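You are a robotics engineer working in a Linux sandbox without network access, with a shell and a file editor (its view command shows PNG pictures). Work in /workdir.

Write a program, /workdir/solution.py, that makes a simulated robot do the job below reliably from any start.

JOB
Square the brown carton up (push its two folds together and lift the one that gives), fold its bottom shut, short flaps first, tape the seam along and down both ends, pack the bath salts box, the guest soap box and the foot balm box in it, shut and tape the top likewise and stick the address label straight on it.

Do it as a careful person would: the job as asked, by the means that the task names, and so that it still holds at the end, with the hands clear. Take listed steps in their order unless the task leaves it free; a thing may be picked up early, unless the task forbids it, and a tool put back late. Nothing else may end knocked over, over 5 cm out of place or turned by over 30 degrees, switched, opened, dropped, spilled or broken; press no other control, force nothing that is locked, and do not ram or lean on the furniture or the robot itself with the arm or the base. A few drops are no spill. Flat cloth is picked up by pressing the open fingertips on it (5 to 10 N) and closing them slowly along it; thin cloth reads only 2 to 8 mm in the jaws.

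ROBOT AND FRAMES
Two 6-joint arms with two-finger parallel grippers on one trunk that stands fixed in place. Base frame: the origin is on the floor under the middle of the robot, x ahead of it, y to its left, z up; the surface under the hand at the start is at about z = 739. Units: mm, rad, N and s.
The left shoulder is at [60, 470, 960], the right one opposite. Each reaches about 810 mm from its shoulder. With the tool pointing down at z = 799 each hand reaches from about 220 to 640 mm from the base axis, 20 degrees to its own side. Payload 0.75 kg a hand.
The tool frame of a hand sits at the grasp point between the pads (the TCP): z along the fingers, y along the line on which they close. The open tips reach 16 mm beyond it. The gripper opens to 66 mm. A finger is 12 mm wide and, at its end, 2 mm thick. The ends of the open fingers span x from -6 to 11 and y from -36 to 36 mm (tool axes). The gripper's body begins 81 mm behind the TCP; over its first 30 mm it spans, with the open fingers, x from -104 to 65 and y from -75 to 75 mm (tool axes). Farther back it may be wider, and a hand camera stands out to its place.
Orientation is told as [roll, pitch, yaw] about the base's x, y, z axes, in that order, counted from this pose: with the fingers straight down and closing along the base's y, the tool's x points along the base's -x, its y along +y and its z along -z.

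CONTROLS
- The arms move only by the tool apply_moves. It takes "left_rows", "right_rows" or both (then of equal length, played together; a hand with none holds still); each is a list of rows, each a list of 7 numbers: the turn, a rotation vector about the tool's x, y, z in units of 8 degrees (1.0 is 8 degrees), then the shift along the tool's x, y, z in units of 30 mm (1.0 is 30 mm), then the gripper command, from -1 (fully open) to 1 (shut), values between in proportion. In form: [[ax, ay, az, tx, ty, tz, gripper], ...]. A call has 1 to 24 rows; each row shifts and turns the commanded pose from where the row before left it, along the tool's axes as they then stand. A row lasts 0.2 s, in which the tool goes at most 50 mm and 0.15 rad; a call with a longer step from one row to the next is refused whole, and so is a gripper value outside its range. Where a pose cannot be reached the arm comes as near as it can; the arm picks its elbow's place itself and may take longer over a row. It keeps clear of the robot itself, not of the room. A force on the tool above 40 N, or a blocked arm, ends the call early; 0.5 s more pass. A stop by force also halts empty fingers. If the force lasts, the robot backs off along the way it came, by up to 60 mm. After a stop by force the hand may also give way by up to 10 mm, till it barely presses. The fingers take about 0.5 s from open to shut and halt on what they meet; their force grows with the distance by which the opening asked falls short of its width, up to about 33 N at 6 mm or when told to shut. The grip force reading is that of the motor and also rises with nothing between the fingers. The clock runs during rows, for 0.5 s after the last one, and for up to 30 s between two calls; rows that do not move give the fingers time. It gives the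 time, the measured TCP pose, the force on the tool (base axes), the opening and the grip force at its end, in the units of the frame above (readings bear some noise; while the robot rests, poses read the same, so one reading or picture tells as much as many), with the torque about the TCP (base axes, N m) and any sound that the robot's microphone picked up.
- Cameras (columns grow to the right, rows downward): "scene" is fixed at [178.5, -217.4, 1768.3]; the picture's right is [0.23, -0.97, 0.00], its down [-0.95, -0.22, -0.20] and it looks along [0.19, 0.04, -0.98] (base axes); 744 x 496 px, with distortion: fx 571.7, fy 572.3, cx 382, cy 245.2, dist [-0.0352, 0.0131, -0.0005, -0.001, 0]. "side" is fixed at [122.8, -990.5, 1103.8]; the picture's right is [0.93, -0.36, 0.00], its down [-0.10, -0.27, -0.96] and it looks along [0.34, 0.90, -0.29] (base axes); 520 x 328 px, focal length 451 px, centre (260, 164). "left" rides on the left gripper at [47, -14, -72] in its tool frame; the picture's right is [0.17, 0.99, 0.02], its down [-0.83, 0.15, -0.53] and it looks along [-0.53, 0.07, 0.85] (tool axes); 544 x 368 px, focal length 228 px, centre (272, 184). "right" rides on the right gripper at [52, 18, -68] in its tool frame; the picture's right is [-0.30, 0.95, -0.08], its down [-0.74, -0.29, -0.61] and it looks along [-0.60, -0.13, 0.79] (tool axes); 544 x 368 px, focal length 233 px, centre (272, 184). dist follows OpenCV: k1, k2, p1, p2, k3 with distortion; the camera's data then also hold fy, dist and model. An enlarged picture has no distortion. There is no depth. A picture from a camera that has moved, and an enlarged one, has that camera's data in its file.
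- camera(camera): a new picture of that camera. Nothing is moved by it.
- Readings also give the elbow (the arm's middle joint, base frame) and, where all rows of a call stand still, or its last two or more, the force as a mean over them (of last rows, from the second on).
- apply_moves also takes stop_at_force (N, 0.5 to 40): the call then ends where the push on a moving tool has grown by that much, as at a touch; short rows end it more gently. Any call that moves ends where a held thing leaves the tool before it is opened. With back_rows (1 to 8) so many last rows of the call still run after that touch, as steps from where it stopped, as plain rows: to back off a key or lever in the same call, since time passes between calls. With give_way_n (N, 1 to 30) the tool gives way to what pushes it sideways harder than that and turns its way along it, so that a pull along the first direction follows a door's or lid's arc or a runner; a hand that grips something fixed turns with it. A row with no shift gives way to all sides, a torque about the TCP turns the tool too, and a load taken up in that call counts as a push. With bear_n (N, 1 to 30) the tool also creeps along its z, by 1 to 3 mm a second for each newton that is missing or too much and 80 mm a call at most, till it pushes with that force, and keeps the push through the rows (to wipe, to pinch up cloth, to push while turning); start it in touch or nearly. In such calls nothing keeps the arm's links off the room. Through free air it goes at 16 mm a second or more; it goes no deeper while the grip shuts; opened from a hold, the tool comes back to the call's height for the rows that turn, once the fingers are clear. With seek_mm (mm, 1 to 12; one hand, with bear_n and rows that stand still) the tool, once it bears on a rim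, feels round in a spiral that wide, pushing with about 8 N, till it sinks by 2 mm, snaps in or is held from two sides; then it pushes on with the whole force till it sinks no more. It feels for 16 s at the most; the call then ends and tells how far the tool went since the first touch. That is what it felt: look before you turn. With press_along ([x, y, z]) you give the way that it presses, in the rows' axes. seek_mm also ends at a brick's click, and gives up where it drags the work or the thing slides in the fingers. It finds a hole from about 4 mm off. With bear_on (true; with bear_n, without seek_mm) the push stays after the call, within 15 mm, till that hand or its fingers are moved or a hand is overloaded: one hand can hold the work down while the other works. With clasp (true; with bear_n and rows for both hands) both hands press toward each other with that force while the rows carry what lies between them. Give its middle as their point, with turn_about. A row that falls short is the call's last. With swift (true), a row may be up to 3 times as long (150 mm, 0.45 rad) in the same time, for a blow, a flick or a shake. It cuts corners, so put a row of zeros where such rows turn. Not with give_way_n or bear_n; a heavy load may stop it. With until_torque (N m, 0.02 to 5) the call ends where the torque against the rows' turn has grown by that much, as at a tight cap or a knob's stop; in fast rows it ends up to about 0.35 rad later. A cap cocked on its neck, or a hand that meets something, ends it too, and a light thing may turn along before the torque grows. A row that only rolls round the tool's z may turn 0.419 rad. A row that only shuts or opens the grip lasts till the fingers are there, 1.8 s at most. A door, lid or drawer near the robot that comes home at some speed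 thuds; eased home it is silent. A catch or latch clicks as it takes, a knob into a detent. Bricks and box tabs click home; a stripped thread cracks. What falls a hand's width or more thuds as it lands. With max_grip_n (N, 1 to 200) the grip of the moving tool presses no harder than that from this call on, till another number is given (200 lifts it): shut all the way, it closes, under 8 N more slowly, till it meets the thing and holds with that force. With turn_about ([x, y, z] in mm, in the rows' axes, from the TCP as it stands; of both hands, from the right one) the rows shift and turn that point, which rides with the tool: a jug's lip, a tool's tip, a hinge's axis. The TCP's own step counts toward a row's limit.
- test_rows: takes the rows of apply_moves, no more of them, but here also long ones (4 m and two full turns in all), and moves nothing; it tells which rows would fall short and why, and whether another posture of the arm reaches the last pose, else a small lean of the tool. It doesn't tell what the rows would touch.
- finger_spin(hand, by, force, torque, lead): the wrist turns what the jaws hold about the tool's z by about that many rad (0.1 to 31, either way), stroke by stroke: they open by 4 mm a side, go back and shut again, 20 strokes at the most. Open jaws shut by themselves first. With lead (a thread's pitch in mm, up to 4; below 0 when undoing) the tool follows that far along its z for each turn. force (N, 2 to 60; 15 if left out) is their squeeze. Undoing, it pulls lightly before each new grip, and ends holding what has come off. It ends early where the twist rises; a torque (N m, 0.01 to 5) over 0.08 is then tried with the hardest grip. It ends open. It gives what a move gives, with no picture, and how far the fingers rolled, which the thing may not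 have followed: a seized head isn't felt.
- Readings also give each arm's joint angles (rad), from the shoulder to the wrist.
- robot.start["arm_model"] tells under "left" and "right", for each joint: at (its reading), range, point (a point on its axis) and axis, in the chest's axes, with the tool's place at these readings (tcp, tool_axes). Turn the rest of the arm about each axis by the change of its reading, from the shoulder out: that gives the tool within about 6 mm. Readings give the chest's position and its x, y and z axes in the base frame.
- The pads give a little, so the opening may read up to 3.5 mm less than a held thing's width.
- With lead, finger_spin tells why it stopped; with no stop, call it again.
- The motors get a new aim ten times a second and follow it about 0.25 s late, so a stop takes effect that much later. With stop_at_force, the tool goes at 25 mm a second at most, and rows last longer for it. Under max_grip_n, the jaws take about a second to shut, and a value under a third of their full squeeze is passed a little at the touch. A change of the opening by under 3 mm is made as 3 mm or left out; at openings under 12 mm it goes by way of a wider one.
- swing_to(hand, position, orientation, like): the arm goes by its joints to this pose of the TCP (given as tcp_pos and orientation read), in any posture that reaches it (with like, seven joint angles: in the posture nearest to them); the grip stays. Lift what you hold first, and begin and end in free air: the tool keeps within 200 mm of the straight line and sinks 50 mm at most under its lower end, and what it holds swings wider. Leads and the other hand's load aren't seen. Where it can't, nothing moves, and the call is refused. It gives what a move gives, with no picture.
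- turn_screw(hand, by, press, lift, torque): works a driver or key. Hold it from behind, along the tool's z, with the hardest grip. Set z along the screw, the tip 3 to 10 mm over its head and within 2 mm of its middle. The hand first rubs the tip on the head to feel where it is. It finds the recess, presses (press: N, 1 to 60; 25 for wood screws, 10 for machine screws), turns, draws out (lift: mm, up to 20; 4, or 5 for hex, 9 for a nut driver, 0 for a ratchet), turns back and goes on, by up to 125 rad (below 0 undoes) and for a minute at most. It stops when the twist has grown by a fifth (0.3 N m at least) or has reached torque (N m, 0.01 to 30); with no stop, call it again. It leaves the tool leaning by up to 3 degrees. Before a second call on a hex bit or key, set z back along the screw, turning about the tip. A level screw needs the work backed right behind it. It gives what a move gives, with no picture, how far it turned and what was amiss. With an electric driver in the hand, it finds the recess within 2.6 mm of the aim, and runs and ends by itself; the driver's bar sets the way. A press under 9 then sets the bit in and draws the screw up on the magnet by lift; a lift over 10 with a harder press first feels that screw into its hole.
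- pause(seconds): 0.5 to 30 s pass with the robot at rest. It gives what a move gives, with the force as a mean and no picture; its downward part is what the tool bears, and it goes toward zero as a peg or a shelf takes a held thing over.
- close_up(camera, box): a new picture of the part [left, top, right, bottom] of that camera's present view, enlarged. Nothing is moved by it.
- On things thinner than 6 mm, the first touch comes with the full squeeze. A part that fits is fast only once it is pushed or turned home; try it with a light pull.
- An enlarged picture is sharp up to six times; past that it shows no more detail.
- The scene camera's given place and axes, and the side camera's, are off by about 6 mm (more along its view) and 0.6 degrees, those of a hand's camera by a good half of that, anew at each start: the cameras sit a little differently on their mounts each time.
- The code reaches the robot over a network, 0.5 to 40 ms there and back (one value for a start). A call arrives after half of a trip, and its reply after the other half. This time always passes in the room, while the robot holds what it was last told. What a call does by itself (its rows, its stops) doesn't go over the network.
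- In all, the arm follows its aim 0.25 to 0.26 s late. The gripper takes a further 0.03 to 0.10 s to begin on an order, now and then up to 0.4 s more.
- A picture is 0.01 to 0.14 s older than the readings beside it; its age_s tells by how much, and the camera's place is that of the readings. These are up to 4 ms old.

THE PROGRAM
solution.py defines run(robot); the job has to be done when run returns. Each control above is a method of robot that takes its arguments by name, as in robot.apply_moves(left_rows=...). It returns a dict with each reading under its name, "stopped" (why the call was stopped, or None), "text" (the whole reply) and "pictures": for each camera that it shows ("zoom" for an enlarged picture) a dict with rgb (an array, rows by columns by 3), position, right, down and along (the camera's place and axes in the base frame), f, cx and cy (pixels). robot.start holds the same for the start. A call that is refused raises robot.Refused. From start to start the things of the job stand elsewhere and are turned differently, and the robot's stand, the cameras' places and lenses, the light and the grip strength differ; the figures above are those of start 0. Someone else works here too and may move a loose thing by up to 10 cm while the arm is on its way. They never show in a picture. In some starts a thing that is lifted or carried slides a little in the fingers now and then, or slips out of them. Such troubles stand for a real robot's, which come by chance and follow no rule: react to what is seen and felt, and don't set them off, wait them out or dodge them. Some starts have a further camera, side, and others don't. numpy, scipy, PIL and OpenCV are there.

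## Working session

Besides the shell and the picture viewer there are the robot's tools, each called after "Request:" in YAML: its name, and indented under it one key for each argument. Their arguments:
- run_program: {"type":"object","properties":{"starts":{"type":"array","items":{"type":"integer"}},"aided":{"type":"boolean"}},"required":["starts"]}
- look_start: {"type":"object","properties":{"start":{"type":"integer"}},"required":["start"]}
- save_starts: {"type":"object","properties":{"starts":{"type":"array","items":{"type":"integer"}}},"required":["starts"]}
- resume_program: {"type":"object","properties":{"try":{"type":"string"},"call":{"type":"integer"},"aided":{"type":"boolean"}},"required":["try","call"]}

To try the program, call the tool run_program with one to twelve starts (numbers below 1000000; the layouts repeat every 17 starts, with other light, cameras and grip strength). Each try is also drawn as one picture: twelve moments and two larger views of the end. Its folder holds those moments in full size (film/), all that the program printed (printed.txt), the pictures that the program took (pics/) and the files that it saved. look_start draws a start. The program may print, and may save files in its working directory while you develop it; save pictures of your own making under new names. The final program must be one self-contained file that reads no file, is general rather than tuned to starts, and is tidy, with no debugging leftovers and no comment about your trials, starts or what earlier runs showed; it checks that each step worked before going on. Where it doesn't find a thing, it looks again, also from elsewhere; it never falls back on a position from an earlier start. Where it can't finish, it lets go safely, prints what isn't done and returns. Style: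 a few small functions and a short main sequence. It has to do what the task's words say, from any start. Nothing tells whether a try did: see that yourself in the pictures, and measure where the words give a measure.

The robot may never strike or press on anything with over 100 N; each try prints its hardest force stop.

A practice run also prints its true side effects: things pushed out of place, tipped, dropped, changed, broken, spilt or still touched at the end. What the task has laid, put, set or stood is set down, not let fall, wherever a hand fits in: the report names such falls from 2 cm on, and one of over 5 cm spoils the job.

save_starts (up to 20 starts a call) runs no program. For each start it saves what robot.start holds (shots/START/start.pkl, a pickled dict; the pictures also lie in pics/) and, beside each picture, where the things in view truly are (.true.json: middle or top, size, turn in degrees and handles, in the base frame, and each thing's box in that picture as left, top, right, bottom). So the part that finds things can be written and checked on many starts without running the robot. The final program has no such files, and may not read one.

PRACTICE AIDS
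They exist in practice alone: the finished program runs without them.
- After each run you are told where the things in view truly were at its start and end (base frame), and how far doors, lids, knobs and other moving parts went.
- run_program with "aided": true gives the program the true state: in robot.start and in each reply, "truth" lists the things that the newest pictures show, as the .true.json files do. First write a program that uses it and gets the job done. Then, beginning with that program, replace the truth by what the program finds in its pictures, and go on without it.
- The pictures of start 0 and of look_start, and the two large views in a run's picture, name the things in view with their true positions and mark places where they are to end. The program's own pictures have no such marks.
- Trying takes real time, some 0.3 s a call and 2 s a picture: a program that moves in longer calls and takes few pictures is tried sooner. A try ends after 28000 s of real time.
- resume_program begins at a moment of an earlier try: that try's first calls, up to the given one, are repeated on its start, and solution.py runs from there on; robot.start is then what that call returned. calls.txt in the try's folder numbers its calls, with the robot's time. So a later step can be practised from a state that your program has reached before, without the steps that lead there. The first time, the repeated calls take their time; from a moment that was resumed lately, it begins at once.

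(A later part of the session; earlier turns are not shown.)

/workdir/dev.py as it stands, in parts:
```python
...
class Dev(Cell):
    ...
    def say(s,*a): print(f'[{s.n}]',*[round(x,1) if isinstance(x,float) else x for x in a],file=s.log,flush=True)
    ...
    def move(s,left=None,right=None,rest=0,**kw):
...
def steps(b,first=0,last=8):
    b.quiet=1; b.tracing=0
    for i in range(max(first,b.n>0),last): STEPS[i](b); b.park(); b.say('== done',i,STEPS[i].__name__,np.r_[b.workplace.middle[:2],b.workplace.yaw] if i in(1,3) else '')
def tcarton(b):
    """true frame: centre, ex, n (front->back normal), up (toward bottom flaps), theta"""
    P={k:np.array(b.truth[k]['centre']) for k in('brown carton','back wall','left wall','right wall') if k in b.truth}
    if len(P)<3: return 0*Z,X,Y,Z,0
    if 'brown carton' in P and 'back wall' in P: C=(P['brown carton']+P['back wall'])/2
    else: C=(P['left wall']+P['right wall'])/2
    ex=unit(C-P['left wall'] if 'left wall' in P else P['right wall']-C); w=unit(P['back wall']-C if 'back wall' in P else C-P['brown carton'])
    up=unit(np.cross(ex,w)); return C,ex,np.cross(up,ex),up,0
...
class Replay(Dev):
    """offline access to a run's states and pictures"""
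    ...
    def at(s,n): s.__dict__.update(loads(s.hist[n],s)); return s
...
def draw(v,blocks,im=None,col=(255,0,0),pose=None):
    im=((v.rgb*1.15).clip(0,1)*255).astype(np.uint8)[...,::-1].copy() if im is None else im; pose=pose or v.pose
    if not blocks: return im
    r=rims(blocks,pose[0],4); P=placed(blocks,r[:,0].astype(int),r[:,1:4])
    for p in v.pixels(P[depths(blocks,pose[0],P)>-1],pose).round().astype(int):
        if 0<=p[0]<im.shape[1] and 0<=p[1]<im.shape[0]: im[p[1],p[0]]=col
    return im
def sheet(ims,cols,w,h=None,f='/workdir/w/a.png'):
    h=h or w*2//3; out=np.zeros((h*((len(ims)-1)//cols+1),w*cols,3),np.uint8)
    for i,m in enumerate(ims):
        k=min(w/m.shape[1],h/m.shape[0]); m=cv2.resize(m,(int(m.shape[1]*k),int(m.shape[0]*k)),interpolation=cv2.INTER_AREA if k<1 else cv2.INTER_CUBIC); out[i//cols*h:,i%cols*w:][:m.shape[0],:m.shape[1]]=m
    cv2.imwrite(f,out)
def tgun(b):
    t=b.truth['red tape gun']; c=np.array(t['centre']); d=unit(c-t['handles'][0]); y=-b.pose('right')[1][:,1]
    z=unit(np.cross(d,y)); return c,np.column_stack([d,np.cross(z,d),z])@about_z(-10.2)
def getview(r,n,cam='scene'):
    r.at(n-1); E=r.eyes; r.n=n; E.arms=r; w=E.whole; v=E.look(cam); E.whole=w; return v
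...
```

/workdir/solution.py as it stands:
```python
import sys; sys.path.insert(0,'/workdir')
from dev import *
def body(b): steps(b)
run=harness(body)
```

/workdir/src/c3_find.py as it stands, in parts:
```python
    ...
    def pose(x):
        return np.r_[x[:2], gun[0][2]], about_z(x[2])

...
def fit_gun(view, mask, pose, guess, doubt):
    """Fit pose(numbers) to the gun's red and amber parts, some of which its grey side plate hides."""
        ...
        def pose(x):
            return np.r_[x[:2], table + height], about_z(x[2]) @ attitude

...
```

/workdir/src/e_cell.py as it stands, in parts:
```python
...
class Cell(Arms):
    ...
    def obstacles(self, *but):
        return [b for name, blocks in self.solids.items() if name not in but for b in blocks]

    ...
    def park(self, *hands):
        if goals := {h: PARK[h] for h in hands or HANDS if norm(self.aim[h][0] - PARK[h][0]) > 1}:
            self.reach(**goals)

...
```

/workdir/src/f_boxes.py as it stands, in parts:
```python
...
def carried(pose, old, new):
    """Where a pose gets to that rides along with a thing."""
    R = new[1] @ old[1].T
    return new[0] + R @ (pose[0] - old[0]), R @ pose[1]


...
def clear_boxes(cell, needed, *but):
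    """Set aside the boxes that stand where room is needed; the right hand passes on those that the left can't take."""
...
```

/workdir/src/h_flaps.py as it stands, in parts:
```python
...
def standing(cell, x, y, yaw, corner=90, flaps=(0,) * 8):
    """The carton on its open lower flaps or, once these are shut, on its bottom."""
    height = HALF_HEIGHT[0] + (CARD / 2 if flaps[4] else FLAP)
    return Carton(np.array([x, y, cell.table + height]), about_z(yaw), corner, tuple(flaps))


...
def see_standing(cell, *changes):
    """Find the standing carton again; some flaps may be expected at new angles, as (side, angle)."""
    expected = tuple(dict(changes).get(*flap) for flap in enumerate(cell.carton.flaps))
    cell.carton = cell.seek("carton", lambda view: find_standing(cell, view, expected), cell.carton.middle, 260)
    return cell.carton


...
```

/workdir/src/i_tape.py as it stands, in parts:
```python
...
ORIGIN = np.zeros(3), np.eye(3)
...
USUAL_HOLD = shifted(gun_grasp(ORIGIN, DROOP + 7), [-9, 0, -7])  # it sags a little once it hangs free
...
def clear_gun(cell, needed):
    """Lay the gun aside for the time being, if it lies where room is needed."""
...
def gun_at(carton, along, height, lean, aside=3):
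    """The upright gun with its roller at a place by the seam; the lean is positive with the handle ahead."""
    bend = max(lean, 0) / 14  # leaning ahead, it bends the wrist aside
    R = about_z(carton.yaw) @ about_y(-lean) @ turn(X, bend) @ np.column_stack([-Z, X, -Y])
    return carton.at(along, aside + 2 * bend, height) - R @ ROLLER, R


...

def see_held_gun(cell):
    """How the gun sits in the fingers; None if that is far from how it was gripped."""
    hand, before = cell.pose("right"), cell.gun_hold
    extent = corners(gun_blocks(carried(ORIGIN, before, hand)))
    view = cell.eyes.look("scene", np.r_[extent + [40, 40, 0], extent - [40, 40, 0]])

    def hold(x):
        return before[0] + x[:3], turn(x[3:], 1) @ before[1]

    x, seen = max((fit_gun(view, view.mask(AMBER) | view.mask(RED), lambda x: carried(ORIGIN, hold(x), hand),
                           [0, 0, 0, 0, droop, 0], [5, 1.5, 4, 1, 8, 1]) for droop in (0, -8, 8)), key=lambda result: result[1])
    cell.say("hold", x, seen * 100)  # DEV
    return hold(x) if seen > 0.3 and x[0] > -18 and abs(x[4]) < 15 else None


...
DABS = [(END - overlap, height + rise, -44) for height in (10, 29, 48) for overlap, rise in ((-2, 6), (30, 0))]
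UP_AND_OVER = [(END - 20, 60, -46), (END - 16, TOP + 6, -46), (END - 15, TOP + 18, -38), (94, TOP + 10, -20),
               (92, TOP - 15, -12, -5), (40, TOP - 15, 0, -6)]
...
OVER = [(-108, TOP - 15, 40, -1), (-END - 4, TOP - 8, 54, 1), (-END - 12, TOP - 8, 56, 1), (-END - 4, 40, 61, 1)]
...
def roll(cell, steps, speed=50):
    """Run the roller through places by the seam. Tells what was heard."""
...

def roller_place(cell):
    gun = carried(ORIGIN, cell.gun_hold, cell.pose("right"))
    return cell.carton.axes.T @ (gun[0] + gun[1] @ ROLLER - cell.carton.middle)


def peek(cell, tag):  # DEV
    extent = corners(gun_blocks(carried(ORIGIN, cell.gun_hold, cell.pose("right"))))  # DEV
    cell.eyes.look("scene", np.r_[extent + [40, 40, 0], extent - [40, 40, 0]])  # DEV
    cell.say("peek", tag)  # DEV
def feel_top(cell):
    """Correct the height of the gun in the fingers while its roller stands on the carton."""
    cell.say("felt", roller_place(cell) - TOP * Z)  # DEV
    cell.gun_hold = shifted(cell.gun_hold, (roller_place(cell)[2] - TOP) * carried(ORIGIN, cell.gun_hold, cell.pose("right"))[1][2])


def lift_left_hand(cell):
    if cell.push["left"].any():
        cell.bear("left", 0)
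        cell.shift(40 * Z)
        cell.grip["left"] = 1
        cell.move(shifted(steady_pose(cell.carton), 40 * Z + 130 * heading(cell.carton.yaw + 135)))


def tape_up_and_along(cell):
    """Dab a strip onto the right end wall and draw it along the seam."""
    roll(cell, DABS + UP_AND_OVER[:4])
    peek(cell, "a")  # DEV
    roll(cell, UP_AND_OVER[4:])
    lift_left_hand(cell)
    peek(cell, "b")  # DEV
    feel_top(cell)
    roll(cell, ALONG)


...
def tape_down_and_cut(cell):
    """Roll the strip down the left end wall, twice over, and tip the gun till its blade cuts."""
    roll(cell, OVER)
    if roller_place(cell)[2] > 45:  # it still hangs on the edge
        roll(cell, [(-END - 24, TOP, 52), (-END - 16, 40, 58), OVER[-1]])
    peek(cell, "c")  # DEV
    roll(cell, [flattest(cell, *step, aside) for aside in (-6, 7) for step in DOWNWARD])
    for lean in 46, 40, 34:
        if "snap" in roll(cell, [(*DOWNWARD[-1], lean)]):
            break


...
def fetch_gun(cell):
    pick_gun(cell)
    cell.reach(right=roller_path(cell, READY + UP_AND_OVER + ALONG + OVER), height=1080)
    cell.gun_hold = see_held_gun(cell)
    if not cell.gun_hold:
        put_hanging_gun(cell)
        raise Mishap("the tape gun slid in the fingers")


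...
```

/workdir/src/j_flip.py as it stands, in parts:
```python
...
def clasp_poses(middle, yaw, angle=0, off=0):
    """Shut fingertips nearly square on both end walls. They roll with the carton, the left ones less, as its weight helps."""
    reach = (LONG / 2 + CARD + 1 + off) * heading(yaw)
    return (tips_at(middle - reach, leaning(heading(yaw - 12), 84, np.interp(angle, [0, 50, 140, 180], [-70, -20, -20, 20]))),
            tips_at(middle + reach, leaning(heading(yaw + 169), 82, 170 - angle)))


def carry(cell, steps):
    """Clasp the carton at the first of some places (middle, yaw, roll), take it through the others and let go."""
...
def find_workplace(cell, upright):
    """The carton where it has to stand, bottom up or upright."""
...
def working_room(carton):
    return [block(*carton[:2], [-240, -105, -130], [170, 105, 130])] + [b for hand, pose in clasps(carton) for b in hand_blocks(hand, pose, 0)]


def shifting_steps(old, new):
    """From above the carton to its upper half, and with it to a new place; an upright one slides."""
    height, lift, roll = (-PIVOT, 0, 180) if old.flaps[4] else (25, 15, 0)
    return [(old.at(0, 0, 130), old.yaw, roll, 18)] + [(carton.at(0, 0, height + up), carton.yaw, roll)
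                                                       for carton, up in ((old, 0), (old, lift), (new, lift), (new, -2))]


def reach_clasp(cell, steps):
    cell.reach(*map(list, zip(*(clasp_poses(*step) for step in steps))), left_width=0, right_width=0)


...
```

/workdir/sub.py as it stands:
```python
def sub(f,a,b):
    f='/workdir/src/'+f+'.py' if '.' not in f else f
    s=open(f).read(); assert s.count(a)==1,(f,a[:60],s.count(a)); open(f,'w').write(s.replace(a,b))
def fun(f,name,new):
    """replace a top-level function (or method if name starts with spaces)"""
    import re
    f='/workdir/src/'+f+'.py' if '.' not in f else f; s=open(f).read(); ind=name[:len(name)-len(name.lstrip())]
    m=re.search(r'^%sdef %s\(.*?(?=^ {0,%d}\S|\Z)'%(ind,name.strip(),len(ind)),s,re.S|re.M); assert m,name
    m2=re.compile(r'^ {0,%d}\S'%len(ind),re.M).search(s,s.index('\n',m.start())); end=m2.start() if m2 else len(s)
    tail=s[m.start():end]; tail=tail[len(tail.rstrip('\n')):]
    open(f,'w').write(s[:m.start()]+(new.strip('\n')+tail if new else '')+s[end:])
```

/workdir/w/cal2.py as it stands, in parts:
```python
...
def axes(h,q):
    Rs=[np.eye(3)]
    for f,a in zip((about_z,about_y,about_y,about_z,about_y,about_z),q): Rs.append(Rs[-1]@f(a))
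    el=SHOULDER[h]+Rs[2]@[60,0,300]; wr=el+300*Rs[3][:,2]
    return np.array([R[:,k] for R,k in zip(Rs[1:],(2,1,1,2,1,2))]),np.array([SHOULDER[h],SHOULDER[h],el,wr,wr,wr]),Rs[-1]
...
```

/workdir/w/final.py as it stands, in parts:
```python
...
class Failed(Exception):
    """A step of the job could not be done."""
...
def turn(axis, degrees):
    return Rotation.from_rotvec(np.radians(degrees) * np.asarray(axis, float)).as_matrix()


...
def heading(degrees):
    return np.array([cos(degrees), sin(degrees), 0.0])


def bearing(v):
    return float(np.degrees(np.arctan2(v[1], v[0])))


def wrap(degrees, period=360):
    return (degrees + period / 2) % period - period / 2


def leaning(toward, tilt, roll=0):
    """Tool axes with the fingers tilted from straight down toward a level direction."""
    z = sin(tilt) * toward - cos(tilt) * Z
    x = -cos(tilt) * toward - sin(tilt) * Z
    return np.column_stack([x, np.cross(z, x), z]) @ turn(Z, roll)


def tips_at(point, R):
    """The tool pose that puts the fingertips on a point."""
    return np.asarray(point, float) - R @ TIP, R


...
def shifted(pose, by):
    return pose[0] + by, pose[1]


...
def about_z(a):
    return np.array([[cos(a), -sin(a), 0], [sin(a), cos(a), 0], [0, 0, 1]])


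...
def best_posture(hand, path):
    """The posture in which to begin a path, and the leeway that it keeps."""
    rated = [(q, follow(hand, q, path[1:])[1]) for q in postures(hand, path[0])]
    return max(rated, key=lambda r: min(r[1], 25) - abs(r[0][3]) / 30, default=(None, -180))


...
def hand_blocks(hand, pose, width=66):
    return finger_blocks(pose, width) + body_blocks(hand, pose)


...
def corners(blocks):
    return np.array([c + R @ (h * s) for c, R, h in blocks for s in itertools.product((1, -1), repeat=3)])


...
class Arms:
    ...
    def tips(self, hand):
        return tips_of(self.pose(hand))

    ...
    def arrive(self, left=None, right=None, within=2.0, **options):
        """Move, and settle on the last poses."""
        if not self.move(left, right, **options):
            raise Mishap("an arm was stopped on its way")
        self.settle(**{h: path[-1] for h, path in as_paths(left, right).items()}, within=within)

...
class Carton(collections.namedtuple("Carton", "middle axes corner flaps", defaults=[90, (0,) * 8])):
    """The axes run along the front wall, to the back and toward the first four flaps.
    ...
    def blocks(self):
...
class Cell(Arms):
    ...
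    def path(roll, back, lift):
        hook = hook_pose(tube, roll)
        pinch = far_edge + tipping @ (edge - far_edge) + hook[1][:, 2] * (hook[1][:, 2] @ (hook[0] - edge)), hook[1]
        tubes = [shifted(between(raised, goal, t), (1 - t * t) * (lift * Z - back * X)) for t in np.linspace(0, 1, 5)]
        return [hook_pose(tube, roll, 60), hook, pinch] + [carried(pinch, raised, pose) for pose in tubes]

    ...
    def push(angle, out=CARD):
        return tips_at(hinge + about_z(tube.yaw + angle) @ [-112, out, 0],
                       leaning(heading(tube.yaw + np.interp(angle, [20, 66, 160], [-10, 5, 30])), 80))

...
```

```bash
cd /workdir && cat src/j_flip.py src/c2_carton.py; sed -n '/^def standing/,/^def flap_frame\|^def [a-z_]*pose/p' src/h_flaps.py | head -5; grep -n "def find_standing" -A38 src/*.py | cut -d- -f3- ; sed -n '/done 2/,/done 3/p' runs/139_start134/log.txt | cut -c1-170
```

```text
# ---------------------------------------------------------------- placing the carton and turning it over

PIVOT, CLASP = -24, 6


def clasp_poses(middle, yaw, angle=0, off=0):
    """Shut fingertips nearly square on both end walls. They roll with the carton, the left ones less, as its weight helps."""
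    reach = (LONG / 2 + CARD + 1 + off) * heading(yaw)
    return (tips_at(middle - reach, leaning(heading(yaw - 12), 84, np.interp(angle, [0, 50, 140, 180], [-70, -20, -20, 20]))),
            tips_at(middle + reach, leaning(heading(yaw + 169), 82, 170 - angle)))


def carry(cell, steps):
    """Clasp the carton at the first of some places (middle, yaw, roll), take it through the others and let go."""
    left, right = zip(*(clasp_poses(*step) for step in steps))
    cell.arrive(*clasp_poses(*steps[0], 9))
    cell.move(left[0], right[0], speed=40)
    cell.push = {"left": CLASP * heading(steps[0][1]), "right": -CLASP * heading(steps[0][1])}
    cell.trace = lambda i: [(np.array(T[1:4]) @ (cell.tips("left") - T[0]), np.array(T[1:4]) @ (cell.tips("right") - T[0]), bearing(T[1]), 57 * T[1][2], "roll", bearing([T[3][2], -T[3] @ heading(steps[0][1] + 90)])) for T in [tcarton(cell)]][0]  # DEV
    cell.move(list(left), list(right), speed=80)
    cell.push = {h: 0 * Z for h in HANDS}
    cell.move(left[-1], right[-1], rest=1)
    cell.move(*clasp_poses(*steps[-1], 9), speed=60)


def clasps(carton):
    """The hands' poses at both ends of a roll."""
    return [pair for angle in (0, 180) for pair in zip(HANDS, clasp_poses(carton.at(0, 0, -PIVOT if carton.flaps[4] else PIVOT), carton.yaw, angle, 9))]


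def workplace_margins(cell, carton):
    """The room that both hands have for all that they do at the standing carton."""
    upright, fixed = bool(carton.flaps[4]), cell.obstacles("carton", "gun", *BOXES)
    yield cell.on_table(carton.at(-110, -75, 0)) / 2 + 25 + 15 * upright
    yield cell.on_table(carton.at(110, -75, 0))
    yield gap(carton.blocks(), cell.obstacles("carton", *BOXES) + gun_blocks(cell.gun_home)) - 25
    yield -138 - carton.middle[1] if upright else 595 - stretch("right", tips_at(carton.at(-25, 77, 110), DOWN))
    for hand, pose in clasps(carton)[:2 + 2 * upright]:
        yield min(gap(hand_blocks(hand, pose, 0), fixed) + 8 - 12 * upright, 3 * best_posture(hand, [pose])[1] + 3)
    for name in STOWAGE if upright else ():
        yield 3 * best_posture("right", stowing_path(carton, name, np.array(BOXES[name][1]) / 2))[1]
    yield 595 - stretch("left", steady_pose(carton))
    for step in (END + 4, 22, -44), UP_AND_OVER[1], OVER[-1], (-END, 0, 58):
        pose = carried(USUAL_HOLD, ORIGIN, gun_at(carton, *step))
        yield 570 - stretch("right", pose)
        yield gap(hand_blocks("right", pose), fixed) - 10


def find_workplace(cell, upright):
    """The carton where it has to stand, bottom up or upright."""
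    wanted = (403, -165, -48) if upright else (403, -175, -48)
    places = sorted(itertools.product(range(365, 461, 10), range(-235, -119, 10), range(-62, -41, 2)),
                    key=lambda place: norm(np.subtract(place, wanted) * [1, 1, 4]))
    return best((standing(cell, *place, 90, (0,) * 4 + (90 * upright,) * 4) for place in places),
                lambda carton: workplace_margins(cell, carton), 12, "stand the carton")


def working_room(carton):
    return [block(*carton[:2], [-240, -105, -130], [170, 105, 130])] + [b for hand, pose in clasps(carton) for b in hand_blocks(hand, pose, 0)]


def shifting_steps(old, new):
    """From above the carton to its upper half, and with it to a new place; an upright one slides."""
    height, lift, roll = (-PIVOT, 0, 180) if old.flaps[4] else (25, 15, 0)
    return [(old.at(0, 0, 130), old.yaw, roll, 18)] + [(carton.at(0, 0, height + up), carton.yaw, roll)
                                                       for carton, up in ((old, 0), (old, lift), (new, lift), (new, -2))]


def reach_clasp(cell, steps):
    cell.reach(*map(list, zip(*(clasp_poses(*step) for step in steps))), left_width=0, right_width=0)


def in_place(cell, slack=1):
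    return norm(cell.carton.middle - cell.workplace.middle) < 22 * slack and abs(cell.carton.yaw - cell.workplace.yaw) < 4.5 * slack


def keep_in_place(cell, *expected):
    """Look at the standing carton with the hands away, and bring it back if it has strayed from the workplace."""
    goal = cell.workplace
    for again in range(5):
        cell.park()
        carton = see_standing(cell, *expected)
        if in_place(cell, max(1, 0.7 + again / 5)):
            return carton
        clear_boxes(cell, working_room(carton))
        clear_gun(cell, working_room(carton))
        steps = shifting_steps(carton, goal)
        reach_clasp(cell, steps)
        carry(cell, steps[1:])
        cell.move(*clasp_poses(*shifting_steps(goal, carton)[0]))
        cell.carton = goal._replace(flaps=carton.flaps)
    raise Failed("the carton would not stay in its place")


def turn_over(cell):
    """Carry the carton to the workplace by its upper half, take it again lower down and roll it over."""
    new = cell.workplace = find_workplace(cell, upright=True)
    clear_boxes(cell, working_room(new))
    clear_gun(cell, working_room(cell.carton) + working_room(new))
    cell.park()
    moved = standing(cell, *new.middle[:2], new.yaw)
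    across = shifting_steps(see_standing(cell), moved)
    over = ([(moved.at(0, 0, PIVOT), new.yaw, 0)] + [(moved.at(0, 0, PIVOT + 55), new.yaw, angle) for angle in np.linspace(0, 180, 7)]
            + [(new.at(0, 0, -PIVOT), new.yaw, 180)])
    reach_clasp(cell, across + over)
    carry(cell, across[1:])
    carry(cell, over)
    cell.move(*clasp_poses(new.at(0, 0, 190), new.yaw, 180, 24))
    cell.carton = new


# ---------------------------------------------------------------- the carton

LONG, WIDE, CARD, FLAP = 220, 150, 3.6, 76.5
HALF_HEIGHT = 50.6, 46.7
BROWN = 38, 28, 0.16, 0.62, 0.12


class Carton(collections.namedtuple("Carton", "middle axes corner flaps", defaults=[90, (0,) * 8])):
    """The axes run along the front wall, to the back and toward the first four flaps.
    Walls and flaps go in the order front, right, back, left."""

    @property
    def yaw(self):
        return bearing(self.axes[:, 0])

    def at(self, *place):
        return self.middle + self.axes @ place

    def blocks(self):
        blocks, side = [], about_z(self.corner) @ X
        for i, (along, at) in enumerate(((X, -side * WIDE), (side, X * LONG), (-X, side * WIDE), (-side, -X * LONG))):
            R = self.axes @ np.array([[along[0], -along[1], 0], [along[1], along[0], 0], Z])
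            c = self.at(*at / 2) - R[:, 1] * CARD / 2
            half, height = (LONG, WIDE)[i % 2] / 2, HALF_HEIGHT[i % 2]
            blocks.append((c, R, np.array([half, CARD / 2, height])))
            for end, angle in (1, self.flaps[i]), (-1, self.flaps[i + 4]):
                F = R @ np.array([X, [0, cos(angle), end * sin(angle)], [0, -end * sin(angle), cos(angle)]])
                blocks.append((c + end * (height * R[:, 2] + FLAP / 2 * F[:, 2]), F,
                               np.array([half - CARD, CARD / 2, FLAP / 2])))
        return blocks


def lying(x, y, table, yaw, corner=2):
    """The carton on its front wall, whose middle is at x, y."""
    ex = heading(yaw)
    middle = np.array([x, y, table + CARD]) + WIDE / 2 * (cos(corner) * ex + sin(corner) * Z)
    return Carton(middle, np.column_stack([ex, Z, np.cross(ex, Z)]), corner)
def standing(cell, x, y, yaw, corner=90, flaps=(0,) * 8):
    """The carton on its open lower flaps or, once these are shut, on its bottom."""
    height = HALF_HEIGHT[0] + (CARD / 2 if flaps[4] else FLAP)
    return Carton(np.array([x, y, cell.table + height]), about_z(yaw), corner, tuple(flaps))

src/h_flaps.py:48:def find_standing(cell, view, expected):
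    """The standing carton, about where it was or else where the picture is brown, with its flaps as expected or as before."""
    old, rated = cell.carton, [(0.45, None)]
    guesses = [((*old.at(0, aside, 0)[:2], old.yaw + askew, old.corner), reach)
               for aside, askew, reach in ((0, 0, 30), (0, 0, 9), (6, -4, 9), (6, 4, 9), (-6, -4, 9), (-6, 4, 9))]
    for middle, _, _, yaw, _ in patches(view, flat_mask(view), old.middle[2] + 20, 5)[:2]:
        guesses += [((*middle[:2], old.yaw + wrap(yaw - old.yaw, 180) * k, corner), 30) for k in (0, 1) for corner in (90, 60)]
    for tried, (place, reach) in enumerate(guesses):
        for flaps in dict.fromkeys([expected, old.flaps]):
            share, carton = fit_standing(cell, view, place, flaps, reach)
            rated.append((share - 0.1 * (flaps != expected), carton))
        share, carton = max(rated, key=lambda rating: rating[0])
        if share > (0.75 if tried < 5 else 0.55):
            break
    return carton


def see_standing(cell, *changes):
    """Find the standing carton again; some flaps may be expected at new angles, as (side, angle)."""
    expected = tuple(dict(changes).get(*flap) for flap in enumerate(cell.carton.flaps))
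    cell.carton = cell.seek("carton", lambda view: find_standing(cell, view, expected), cell.carton.middle, 260)
    return cell.carton


def pinch_pose(frame, axes, angle, radius=44):
    R = turn(frame[1][:, 0], -angle)
    return eased("right", tips_at(frame[0] + radius * R @ Z, R @ axes))


def on_flap(frame, angle, off=0):
    """The point on a flap's outer face at which a finger pushes it."""
    radius = np.interp(angle, [20, 90, 120], [58, 44, 36])
    return frame[0] + frame[1] @ turn(X, -angle) @ [0, -CARD / 2 - off, radius]


def astride(frame, axes, point, width=66):
    """The upright hand astride a hinge, with the tip of its outer finger on a point."""
    return eased("right", tips_at(point + width / 2 * frame[1][:, 1], axes))

[357] == done 2 seal 
[361] seen [ 383.6 -170.2  -46.    87.6   90.    90.    90.    90. ] [89.7] [ 386.5 -172.5  857. ]  |
[379] STOP ["left hand out of reach, approached as far as the arm can: row 9 (row 9: the arm can't take that pose from this posture; short by 29.0 mm and 0.087 rad)"]
[381] == done 3 turn_over [ 385. -175.  -56.]
```

```bash
cd /workdir && cat > w/t51.py <<'E'
import sys; sys.path[:0]=['/workdir']
from dev import *
np.set_printoptions(precision=0,suppress=True,linewidth=200)
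def line(r,k):
    r.at(k); T=tcarton(r); A=np.array(T[1:4])
    return k,T[0],round(bearing(T[1])),'tilt',round(57*T[1][2]),'up',T[3]*10,'L',A@(r.tips('left')-T[0]),'R',A@(r.tips('right')-T[0]),int(r.push['left'].any())
if sys.argv[1]=='one':
    r=Replay(sys.argv[2])
    for k in range(int(sys.argv[3]),int(sys.argv[4])): print(*line(r,k))
else:
  for d in sorted(sum((glob.glob(f'/workdir/runs/{k}_*') for k in sys.argv[1:]),[])):
    L=open(d+'/log.txt').read(); m=re.search(r'\[(\d+)\] == done 3',L)
    if not m: continue
    r=Replay(d); k=int(m[1])
    while not (r.at(k) or True) or not r.push['left'].any(): k-=1
    e=k
    while (r.at(k) or True) and r.push['left'].any(): k-=1
    a,b,c=line(r,k),line(r,k+1),line(r,e)
    print(d.split('/')[-1],a[8],a[10],'| mid',b[6][2].round(),'| end',c[6][2].round(),c[8],c[10])
E
python3 w/t51.py one 139_start134 362 382; python3 w/t51.py 138 139
```

```text
362 [ 386. -172.  857.] -47 tilt 0 up [-0.  0. 10.] L [-138.   -1.  124.] R [126.   1. 130.] 0
363 [ 386. -172.  857.] -47 tilt 0 up [-0.  0. 10.] L [-128.   -3.   21.] R [119.   0.  23.] 0
364 [ 386. -172.  857.] -47 tilt 0 up [-0.  0. 10.] L [-127.   -3.   25.] R [119.   0.  23.] 0
365 [ 386. -172.  857.] -47 tilt 0 up [-0.  0. 10.] L [-127.   -3.   26.] R [119.   0.  23.] 0
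366 [ 386. -172.  857.] -47 tilt 0 up [-0.  0. 10.] L [-127.   -3.   26.] R [120.   1.  24.] 0
367 [ 386. -171.  857.] -47 tilt 0 up [-0.  0. 10.] L [-118.   -1.   22.] R [113.   0.  23.] 1
368 [ 392. -169.  857.] -63 tilt 0 up [-0.  0. 10.] L [-115.   -1.   22.] R [112.  -0.  23.] 0
369 [ 392. -170.  857.] -62 tilt 0 up [-0.  0. 10.] L [-116.  -18.   22.] R [115.   2.  18.] 0
370 [ 392. -170.  857.] -62 tilt 0 up [-0.  0. 10.] L [-123.  -19.   21.] R [123.   2.  19.] 0
371 [ 392. -170.  857.] -62 tilt 0 up [-0.  0. 10.] L [-127.  -21.  -28.] R [124.   3. -26.] 0
372 [ 392. -170.  857.] -62 tilt 0 up [-0.  0. 10.] L [-122.  -21.  -26.] R [124.   3. -26.] 0
373 [ 392. -171.  857.] -61 tilt 0 up [-0.  0. 10.] L [-117.  -20.  -27.] R [113.   2. -28.] 1
374 [ 373. -183.  904.] -61 tilt -4 up [-7. -4.  6.] L [-116.  -19.  -24.] R [112.   6. -24.] 1
375 [ 370. -182.  814.] -57 tilt -2 up [-8. -5. -0.] L [-116.  -18.  -18.] R [112.  -6. -18.] 0
376 [ 370. -183.  809.] -57 tilt 0 up [-8. -6.  0.] L [-116.   -7.  -18.] R [113.  -7. -18.] 0
377 [ 370. -183.  809.] -57 tilt 0 up [-8. -6.  0.] L [-123.   -6.  -17.] R [122.  -6. -16.] 0
378 [ 370. -183.  809.] -57 tilt 0 up [-8. -6.  0.] L [-136.  162.  -15.] R [137. 159. -18.] 0
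379 [ 370. -183.  809.] -57 tilt 0 up [-8. -6.  0.] L [-379.  239. -167.] R [240. 238. 119.] 0
380 [ 370. -183.  809.] -57 tilt 0 up [-8. -6.  0.] L [-474.  239. -245.] R [240. 238. 119.] 0
381 [ 370. -183.  809.] -57 tilt 0 up [-8. -6.  0.] L [-726.  212. -396.] R [416. 211. 376.] 0
138_start128 [-122.    4.  -21.] [124.   8. -22.] | mid 10.0 | end -1.0 [-111.    2.  -27.] [116.   2. -31.]
138_start130 [-128.  -12.  -24.] [118.   2. -25.] | mid 10.0 | end -1.0 [-121.  -13.  -23.] [109.  -6. -26.]
138_start131 [-119.   -2.  -21.] [128.   7. -22.] | mid 10.0 | end -1.0 [-111.   -5.  -25.] [118.   3. -28.]
138_start132 [-124.  -14.  -24.] [121.  11. -24.] | mid 10.0 | end -1.0 [-115.  -14.  -26.] [114.   2. -31.]
138_start133 [-117.  -14.  -21.] [129.  -2. -23.] | mid 10.0 | end -1.0 [-110.   -5.  -16.] [119.   2. -22.]
138_start134 [-123.  -14.  -24.] [122.   0. -26.] | mid 10.0 | end -1.0 [-116.  -11.  -18.] [112.  -1. -24.]
138_start135 [-119.   -1.  -21.] [129.   4. -21.] | mid 10.0 | end -1.0 [-109.   -0.  -25.] [117.  -0. -32.]
138_start136 [-123.   -4.  -22.] [124.   2. -23.] | mid 10.0 | end -0.0 [-114.   -1.  -24.] [115.   4. -23.]
138_start137 [-123.  -12.  -20.] [122.   4. -20.] | mid 10.0 | end -0.0 [-115.   -8.  -22.] [112.   5. -28.]
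138_start138 [-130.  -10.  -25.] [119. -10. -25.] | mid 10.0 | end -1.0 [-118.   -5.  -15.] [110.  -4. -22.]
138_start139 [-120.   -5.  -24.] [126.  -5. -26.] | mid 10.0 | end -0.0 [-111.   -1.  -18.] [115.   2. -22.]
139_start105 [-121.  -12.  -24.] [125.  -3. -25.] | mid 10.0 | end -0.0 [-111.   -8.  -18.] [115.   3. -24.]
139_start110 [-122.   -6.  -22.] [123.  -6. -24.] | mid 10.0 | end -1.0 [-113.   -2.  -15.] [115.   3. -19.]
139_start129 [-125.   -7.  -23.] [122.  -0. -23.] | mid 10.0 | end -0.0 [-116.   -5.  -23.] [112.  -0. -26.]
139_start131 [-119.   -1.  -21.] [128.  10. -22.] | mid 10.0 | end -1.0 [-111.   -4.  -28.] [119.   7. -30.]
139_start134 [-122.  -21.  -26.] [124.   3. -26.] | mid 10.0 | end 6.0 [-116.  -19.  -24.] [112.   6. -24.]
139_start135 [-117.   -4.  -21.] [131.   2. -22.] | mid 10.0 | end -1.0 [-109.   -6.  -27.] [117.   0. -31.]
139_start138 [-127.  -18.  -25.] [120.  -7. -26.] | mid 10.0 | end -0.0 [-118.  -13.  -17.] [110.  -4. -24.]
139_start139 [-122.  -11.  -25.] [126.  -1. -25.] | mid 10.0 | end -1.0 [-111.   -9.  -18.] [115.  -1. -25.]
```

```bash
cd /workdir && cat rs.sh; python3 - <<'E'
from sub import *
fun('j_flip','clasp_poses','''def clasp_poses(middle, yaw, angle=0, off=0, evenly=False):
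    """Shut fingertips nearly square on both end walls. They roll with the carton; the left ones can't do all of a half turn."""
    reach = (LONG / 2 + CARD + 1 + off) * heading(yaw)
    left = angle - 160 if evenly else np.interp(angle, [0, 50, 140, 180], [-70, -20, -20, 20])
    return (tips_at(middle - reach, leaning(heading(yaw - 12), 84, left)),
            tips_at(middle + reach, leaning(heading(yaw + 169), 82, 170 - angle)))
''')
sub('j_flip','''    left, right = zip(*(clasp_poses(*step) for step in steps))
    cell.arrive(*clasp_poses(*steps[0], 9))''','''    left, right = zip(*(clasp_poses(*step, 0, evenly) for step in steps))
    cell.arrive(*clasp_poses(*steps[0], 9, evenly))''')
sub('j_flip','def carry(cell, steps):','def carry(cell, steps, evenly=False):')
sub('j_flip','cell.move(*clasp_poses(*steps[-1], 9), speed=60)','cell.move(*clasp_poses(*steps[-1], 9, evenly), speed=60)')
fun('j_flip','turn_over','''def see_on_its_side(cell):
    """The carton if it has got only half way over, else None."""
    goal, view, rated = cell.workplace, cell.eyes.around(cell.workplace.middle, 290), []
    mask = view.mask(BROWN)
    for (angle, height), aside in itertools.product(((90, cell.table + WIDE / 2 + CARD), (180, goal.middle[2])), (0, -30, 30)):
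        def model(x):
            return Carton(np.r_[x[:2], height], about_z(x[2]) @ turn(X, angle), 90, goal.flaps[::-1])

        x, seen = fit(lambda x: [(view, view.pose, model(x).blocks(), mask)], [*goal.at(0, aside, 0)[:2], goal.yaw], [30, 30, 8], (30, 12, 5))
        cell.say("rolled", angle, x, seen * 100)  # DEV
        rated.append((seen[0], model(x) if angle == 90 else None))
    return max(rated, key=lambda rating: rating[0])[1]


def rolling_steps(old, new, rolled):
    """With the carton, which has been rolled by some angle so far, up, over and down on its bottom."""
    above = new.at(0, 0, PIVOT + FLAP + 53)
    return ([(old.at(0, 0, PIVOT), old.yaw, rolled)] + [(above, new.yaw, angle) for angle in range(rolled, 181, 30)]
            + [(new.at(0, 0, -PIVOT), new.yaw, 180)])


def turn_over(cell):
    """Carry the carton to the workplace by its upper half, take it again lower down and roll it over."""
    new = cell.workplace = find_workplace(cell, upright=True)
    clear_boxes(cell, working_room(new))
    clear_gun(cell, working_room(cell.carton) + working_room(new))
    cell.park()
    moved = standing(cell, *new.middle[:2], new.yaw)
    across, over = shifting_steps(see_standing(cell), moved), rolling_steps(moved, new, 0)
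    reach_clasp(cell, across + over)
    carry(cell, across[1:])
    for again in range(4):
        carry(cell, over, evenly=again)
        cell.move(*clasp_poses(new.at(0, 0, 190), new.yaw, 180, 24))
        cell.park()
        if not (halfway := see_on_its_side(cell)):
            cell.carton = new
            return
        over = rolling_steps(halfway, new, 90)
        reach_clasp(cell, [(middle + 130 * Z, yaw, angle, 18, True) for middle, yaw, angle in over[:1]] + [(*step, 0, True) for step in over])
    raise Failed("the carton would not turn over")
''')
E
python3 - <<'E'
import sys; sys.path[:0]=['/workdir']
from dev import *
np.set_printoptions(precision=0,suppress=True,linewidth=200)
r=Replay('139_start134'); r.at(381); new=r.workplace
h=Carton(np.array([370,-183,r.table+78.6]),about_z(-57)@turn(X,90))
st=rolling_steps(h,new,90); st=[(st[0][0]+130*Z,)+st[0][1:]]+st
for s in st:
    P=clasp_poses(*s,9,True)
    print(s[2],[(round(corners(hand_blocks(k,p,0))[:,2].min()-r.table),round(gap(hand_blocks(k,p,0),r.obstacles()))) for k,p in zip(HANDS,P)])
print([best_posture(k,[clasp_poses(*s,9,True)[i] for s in st]) for i,k in enumerate(HANDS)])
import dev
class E_:
    def __init__(s,v): s.v=v
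    def around(s,*a): return s.v
for d in sorted(glob.glob('/workdir/runs/13[89]_*')):
    L=open(d+'/log.txt').read(); m=re.search(r'\[(\d+)\] == done 3',L)
    if not m: continue
    r=Replay(d); k=int(m[1])+1; v=getview(r,k); r.at(k); r.eyes=E_(v); out=[]; r.say=lambda *a: out.append(a[3][0])
    c=see_on_its_side(r); print(d[-12:],np.array(out),c and (c.middle,c.yaw))
E
```

```text
#!/bin/bash
# rs.sh rundir call 'body code' : write a resuming solution.py
printf "import sys; sys.path.insert(0,'/workdir')\nfrom dev import *\ndef body(b):\n    b.quiet=1; b.tracing=0\n    $3\nrun=harness(body,('$1',$2))\n" > /workdir/solution.py
90 [(139, 85), (144, 38)]
90 [(9, 28), (14, 2)]
90 [(88, 45), (93, 16)]
120 [(98, 49), (96, 25)]
150 [(97, 50), (99, 40)]
180 [(96, 43), (100, 36)]
180 [(14, 15), (19, 13)]
[(array([-61.,  28., 113.,  12., -46., -77.]), 20.004977641959158), (array([ -0.,  40.,  87.,  70., 102., -51.]), 11.945852140233782)]
138_start128 [54. 51. 34. 90. 88. 89.] None
138_start130 [51. 52. 27. 81. 81. 81.] None
138_start131 [28. 20. 28. 66. 55. 55.] None
138_start132 [31. 61. 20. 72. 70. 35.] None
138_start133 [25. 23. 23. 76. 76. 78.] None
138_start134 [57. 41. 22. 89. 90. 89.] None
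138_start135 [62. 62.  9. 93. 92. 93.] None
138_start136 [65. 65. 16. 92. 92. 93.] None
138_start137 [58. 58. 22. 81. 83. 79.] None
138_start138 [52. 52. 28. 78. 79. 79.] None
138_start139 [66. 67. 64. 80. 80. 81.] None
139_start105 [59. 61. 25. 78. 78. 78.] None
139_start110 [75. 75. 16. 83. 84. 82.] None
139_start129 [61. 60. 10. 81. 81. 81.] None
139_start131 [18. 33. 26. 69. 70. 55.] None
139_start134 [77. 75. 24. 55. 43. 56.] (array([ 368., -183.,  808.]), -56.49945868273466)
139_start135 [60. 61. 10. 88. 89. 89.] None
139_start138 [56. 55. 25. 76. 78. 79.] None
139_start139 [70. 65. 49. 78. 80. 80.] None
```

```bash
cd /workdir && sed -n '/^def fit_standing/,/^def find_standing/p' src/h_flaps.py; for d in runs/13[89]_*; do sed -n '/done 3/,$p' $d/log.txt | sed -n 2p | grep -o '\] \[[0-9.]*\]' | tr -d '\n]['; done; echo; sed -n '/^def see_on_its_side/,/^def rolling/p' src/j_flip.py | head -3
```

```text
def fit_standing(cell, view, place, flaps, reach):
    """The standing carton that fits the picture best near a guess, after the share of its outline that shows."""
    mask, shut = view.mask(BROWN), flaps[FRONT] == flaps[BACK] == 90
    bent, x = [angle != 0 and not shut for angle in flaps[:4]], np.array([*place, *flaps[:4]])

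    def model(x):
        return standing(cell, *x[:4], (*x[4:], *flaps[4:]))

    for reaches in np.minimum([(30, 12), (20, 8), (8, 4)], reach):
        x, seen = fit(lambda x: [(view, view.pose, model(x).blocks(), mask)], x,
                      [30, 30, 10, 6, *np.where(bent, 3, 0.01 if shut else 1)], reaches, inner=True)
        x[4:] = [flap_angle(view, model(x), side, flaps[side]) if bent[side] else 90 * shut for side in range(4)]
    cell.angles("seen", x, seen * 100, tcarton(cell)[0] if cell.truth else "")  # DEV
    return seen[0], model(x)


def find_standing(cell, view, expected):
 93.4 89.4 63.6 85.9 85.6 94. 94.4 93.9 90.9 94.4 95.2 75.2 92.5 96. 77.1 49. 90.8 92.6 94.4
def see_on_its_side(cell):
    """The carton if it has got only half way over, else None."""
    goal, view, rated = cell.workplace, cell.eyes.around(cell.workplace.middle, 290), []
```

```bash
cd /workdir && python3 - <<'E'
from sub import *
sub('j_flip','[*goal.at(0, aside, 0)[:2], goal.yaw], [30, 30, 8], (30, 12, 5))','[*goal.at(0, aside, 0)[:2], goal.yaw],\n                      [30, 30, 8], (30, 12, 5), inner=angle == 180)')
E
export OMP_NUM_THREADS=1; python3 - <<'E'
import sys; sys.path[:0]=['/workdir']
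from dev import *
np.set_printoptions(precision=0,suppress=True,linewidth=200)
class E_:
    def __init__(s,v): s.v=v
    def around(s,*a): return s.v
for d in sorted(glob.glob('/workdir/runs/13[3-9]_*')+glob.glob('/workdir/runs/12[6-9]_*')):
    if not os.path.exists(d+'/log.txt'): continue
    L=open(d+'/log.txt').read(); m=re.search(r'\[(\d+)\] == done 3',L)
    if not m: continue
    try: r=Replay(d); k=int(m[1])+1; v=getview(r,k)
    except Exception as e: continue
    r.at(k); r.eyes=E_(v); out=[]; r.say=lambda *a: out.append(a[3][0])
    c=see_on_its_side(r); print('%d/%d'%(max(out[:3]),max(out[3:])),'SIDE '+d[-12:] if c else '',end=' ')
E
```

```text
61/67  63/85  58/80  65/85  49/70  58/79  51/80  61/66  60/91  73/74  76/79  67/73  79/81  53/91  51/83  27/66  61/75  24/73  57/92  62/90  64/91  58/82  52/82  67/84  60/64  75/80  61/83  33/70  76/45 SIDE 139_start134 60/89  55/78  69/79  
```

```bash
cd /workdir && export OMP_NUM_THREADS=1; cat > w/t52.py <<'E'
import sys; sys.path[:0]=['/workdir']
from dev import *
np.set_printoptions(precision=0,suppress=True,linewidth=200)
ims=[]
for tag in sys.argv[1]:
  rows=[]
  for d in sorted(glob.glob('/workdir/runs/139_*')):
    L=open(d+'/log.txt').read(); r=Replay(d)
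    for m in re.finditer(r'\[(\d+)\] peek '+tag,L):
        k=int(m[1]); v=getview(r,k); r.at(k); G=tgun(r); T=tcarton(r)
        A=about_z(r.carton.yaw+wrap(bearing(T[1])-r.carton.yaw,180)); p=A.T@(G[0]+G[1]@ROLLER-T[0])
        hand,before=r.pose('right'),r.gun_hold
        gun=lambda x: carried(ORIGIN,(before[0]+x[:3],turn(x[3:],1)@before[1]),hand)
        x,seen=fit_gun(v,v.mask(AMBER)|v.mask(RED),gun,np.zeros(6),[4,4,8,2,2,2]); g=gun(x)
        q=r.carton.axes.T@(g[0]+g[1]@ROLLER-r.carton.middle)
        rows.append([p[1],roller_place(r)[1],q[1],seen*100])
        if len(rows) in (1,8): ims.append(draw(v,fit_gun.dbg))
  R=np.array(rows); print(tag); print(R.T); print('sd true',R[:,0].std().round(1),'resid',(R[:,0]-R[:,2]).mean().round(1),(R[:,0]-R[:,2]).std().round(1))
sheet(ims,3,400)
E
python3 w/t52.py abc
```

```text
a
[[ 8.  8.  7.  4.  3.  5.  7. 19.  9.  5.  6.  3.  8.  8.  6.  7.  5.]
 [ 7.  3.  6.  4.  5.  5.  4.  4.  7.  5.  5.  3.  5.  4.  4.  4.  4.]
 [ 5.  2.  4.  3.  6.  6.  3. 12.  5.  7.  5.  3.  4.  3.  3.  1.  2.]
 [46. 41. 61. 54. 56. 48. 47. 36. 44. 67. 68. 58. 83. 83. 50. 48. 57.]]
sd true 3.6 resid 2.6 2.7
b
[[-1. -1.  3.  1. -2.  1. -4. -3. -1.  6. -2. -3. -4.  4. -2. -7. -2.]
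 [ 2.  6.  4.  4.  1.  3.  1.  5.  5.  6.  1.  4.  2.  9.  2.  5.  4.]
 [-1. -5.  2.  0.  1.  4. -2. -1. -0.  6.  8. -2. -4.  1.  2. -2.  2.]
 [39. 49. 55. 83. 37. 35. 83. 61. 79. 64. 18. 15. 34. 42.  0. 25. 30.]]
sd true 3.0 resid -1.4 3.2
c
[[ -4.  -7.   5.   3.   7.   8.  -4.  -5.  -1.   1.  -5.   2.   4.   9.  -4.  -7.  -9.]
 [  9.   8.  10.   8.  11.   9.   8.   8.  11.   9.   6.   6.   6.   8.   9.   7.   9.]
 [ -5.  -9.   1.  -0.   4.   3.  -4.  -3.   3.   1.  -5.  -3.   2.   7.  -7. -11. -12.]
 [ 56.  53.  60.  60.  69.  59.  58.  54.  51.  77.  57.  63.  54.  59.  58.  54.  60.]]
sd true 5.5 resid 1.7 2.1
```

View /workdir/w/a.png

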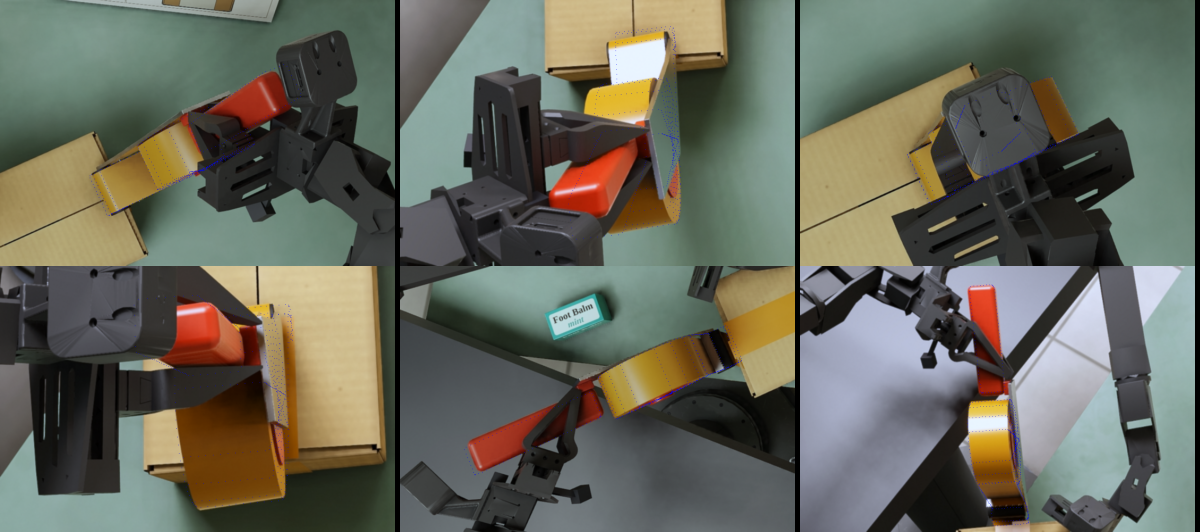

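```bash
cd /workdir && python3 - <<'E'
from sub import *
import re
s=open('src/i_tape.py').read()
a=s.index('def peek('); b=s.index('def feel_top')
s=s[:a]+s[b:]
s=s.replace('''    roll(cell, DABS + UP_AND_OVER[:4])
    peek(cell, "a")  # DEV
    roll(cell, UP_AND_OVER[4:])
    lift_left_hand(cell)
    peek(cell, "b")  # DEV
''','''    roll(cell, DABS + UP_AND_OVER[:4])
    roll(cell, UP_AND_OVER[4:])
    lift_left_hand(cell)
''').replace('''    peek(cell, "c")  # DEV
''','''    centre_roller(cell)
''')
s=s.replace('''def see_held_gun(cell):
    """How the gun sits in the fingers; None if that is far from how it was gripped."""''','''def see_held_gun(cell, doubt, droops=(0,)):
    """How the gun sits in the fingers; None if that is far from how it should."""''')
s=s.replace('[0, 0, 0, 0, droop, 0], [5, 1.5, 4, 1, 8, 1]) for droop in (0, -8, 8))','[0, 0, 0, 0, droop, 0], doubt) for droop in droops)')
s=s.replace('cell.gun_hold = see_held_gun(cell)','cell.gun_hold = see_held_gun(cell, [5, 1.5, 4, 1, 8, 1], (0, -8, 8))')
s=s.replace('''def roller_place(cell):
    gun = carried(ORIGIN, cell.gun_hold, cell.pose("right"))''','''def roller_place(cell, hold=None):
    gun = carried(ORIGIN, hold or cell.gun_hold, cell.pose("right"))''')
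s=s.replace('''def lift_left_hand(cell):''','''def centre_roller(cell):
    """Make up for how far the play in the wrist has let the roller get aside of the seam."""
    if hold := see_held_gun(cell, [4, 4, 8, 2, 2, 2]):
        cell.say("aside", roller_place(cell, hold))  # DEV
        cell.gun_hold = shifted(cell.gun_hold, np.clip(roller_place(cell, hold)[1] - 3, -20, 20) * Z)


def lift_left_hand(cell):''')
open('src/i_tape.py','w').write(s)
sub('j_flip','rated.append((seen[0], model(x) if angle == 90 else None))','rated.append((seen[0] - 0.12, model(x)) if angle == 90 else (seen[0], None))')
E
sed -n '/^def see_held_gun/,/^def roller_path/p' src/i_tape.py; python3 - <<'E'
import sys; sys.path[:0]=['/workdir']
from dev import *
np.set_printoptions(precision=2,suppress=True,linewidth=200)
r=Replay('139_start134'); r.at(330)
print(r.carton.axes.T@gun_at(r.carton,*OVER[-1])[1]); print(USUAL_HOLD)
E
grep -n "def harness" -A28 dev.py; grep -n "def steps" -A12 dev.py
```

```text
def see_held_gun(cell, doubt, droops=(0,)):
    """How the gun sits in the fingers; None if that is far from how it should."""
    hand, before = cell.pose("right"), cell.gun_hold
    extent = corners(gun_blocks(carried(ORIGIN, before, hand)))
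    view = cell.eyes.look("scene", np.r_[extent + [40, 40, 0], extent - [40, 40, 0]])

    def hold(x):
        return before[0] + x[:3], turn(x[3:], 1) @ before[1]

    x, seen = max((fit_gun(view, view.mask(AMBER) | view.mask(RED), lambda x: carried(ORIGIN, hold(x), hand),
                           [0, 0, 0, 0, droop, 0], doubt) for droop in droops), key=lambda result: result[1])
    cell.say("hold", x, seen * 100)  # DEV
    return hold(x) if seen > 0.3 and x[0] > -18 and abs(x[4]) < 15 else None


def roller_path(cell, steps):
[[ 0.87  0.48  0.07]
 [ 0.08 -0.   -1.  ]
 [-0.48  0.87 -0.04]]
(array([-55., -18., -10.]), array([[ 0.66,  0.  ,  0.75],
       [ 0.  , -1.  ,  0.  ],
       [ 0.75,  0.  , -0.66]]))
75:def harness(body,resume=None):
76-    def run(robot):
77-        b=Dev(robot,resume)
78-        try: body(b)
79-        except Exception: b.say(traceback.format_exc()[-900:])
80-        b.save(True); b.say('END t',b.now['t'],'real',time.time()-b.t0)
81-    return run
82-STEPS=[survey,square_up,seal,turn_over,pack,seal,stick_label,return_gun]
83-def steps(b,first=0,last=8):
84-    b.quiet=1; b.tracing=0
85-    for i in range(max(first,b.n>0),last): STEPS[i](b); b.park(); b.say('== done',i,STEPS[i].__name__,np.r_[b.workplace.middle[:2],b.workplace.yaw] if i in(1,3) else '')
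86-def tcarton(b):
87-    """true frame: centre, ex, n (front->back normal), up (toward bottom flaps), theta"""
88-    P={k:np.array(b.truth[k]['centre']) for k in('brown carton','back wall','left wall','right wall') if k in b.truth}
89-    if len(P)<3: return 0*Z,X,Y,Z,0
90-    if 'brown carton' in P and 'back wall' in P: C=(P['brown carton']+P['back wall'])/2
91-    else: C=(P['left wall']+P['right wall'])/2
92-    ex=unit(C-P['left wall'] if 'left wall' in P else P['right wall']-C); w=unit(P['back wall']-C if 'back wall' in P else C-P['brown carton'])
93-    up=unit(np.cross(ex,w)); return C,ex,np.cross(up,ex),up,0
94-def hgap(b,L=None,R=None):
95-    L=L or b.aim['left']; R=R or b.aim['right']
96-    return round(gaps(body_blocks('left',L)+finger_blocks(L,33*(1-b.grip['left'])),body_blocks('right',R)+finger_blocks(R,33*(1-b.grip['right']))).min())
97-class Replay(Dev):
98-    """offline access to a run's states and pictures"""
99-    def __init__(s,d):
100-        s.d=d if '/' in d else '/workdir/runs/'+d; s.hist=pickle.load(open(s.d+'/hist.pkl','rb')); s.pics=sorted(int(f[-8:-4]) for f in glob.glob(s.d+'/p[0-9]*.pkl'))
101-    def at(s,n): s.__dict__.update(loads(s.hist[n],s)); return s
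102-    def call(s,name,**kw):
103-        p=pickle.load(open(f'{s.d}/p{s.n:04d}.pkl','rb')); return {'pictures':{kw['camera']:p,'zoom':p}}
83:def steps(b,first=0,last=8):
84-    b.quiet=1; b.tracing=0
85-    for i in range(max(first,b.n>0),last): STEPS[i](b); b.park(); b.say('== done',i,STEPS[i].__name__,np.r_[b.workplace.middle[:2],b.workplace.yaw] if i in(1,3) else '')
86-def tcarton(b):
87-    """true frame: centre, ex, n (front->back normal), up (toward bottom flaps), theta"""
88-    P={k:np.array(b.truth[k]['centre']) for k in('brown carton','back wall','left wall','right wall') if k in b.truth}
89-    if len(P)<3: return 0*Z,X,Y,Z,0
90-    if 'brown carton' in P and 'back wall' in P: C=(P['brown carton']+P['back wall'])/2
91-    else: C=(P['left wall']+P['right wall'])/2
92-    ex=unit(C-P['left wall'] if 'left wall' in P else P['right wall']-C); w=unit(P['back wall']-C if 'back wall' in P else C-P['brown carton'])
93-    up=unit(np.cross(ex,w)); return C,ex,np.cross(up,ex),up,0
94-def hgap(b,L=None,R=None):
95-    L=L or b.aim['left']; R=R or b.aim['right']
```

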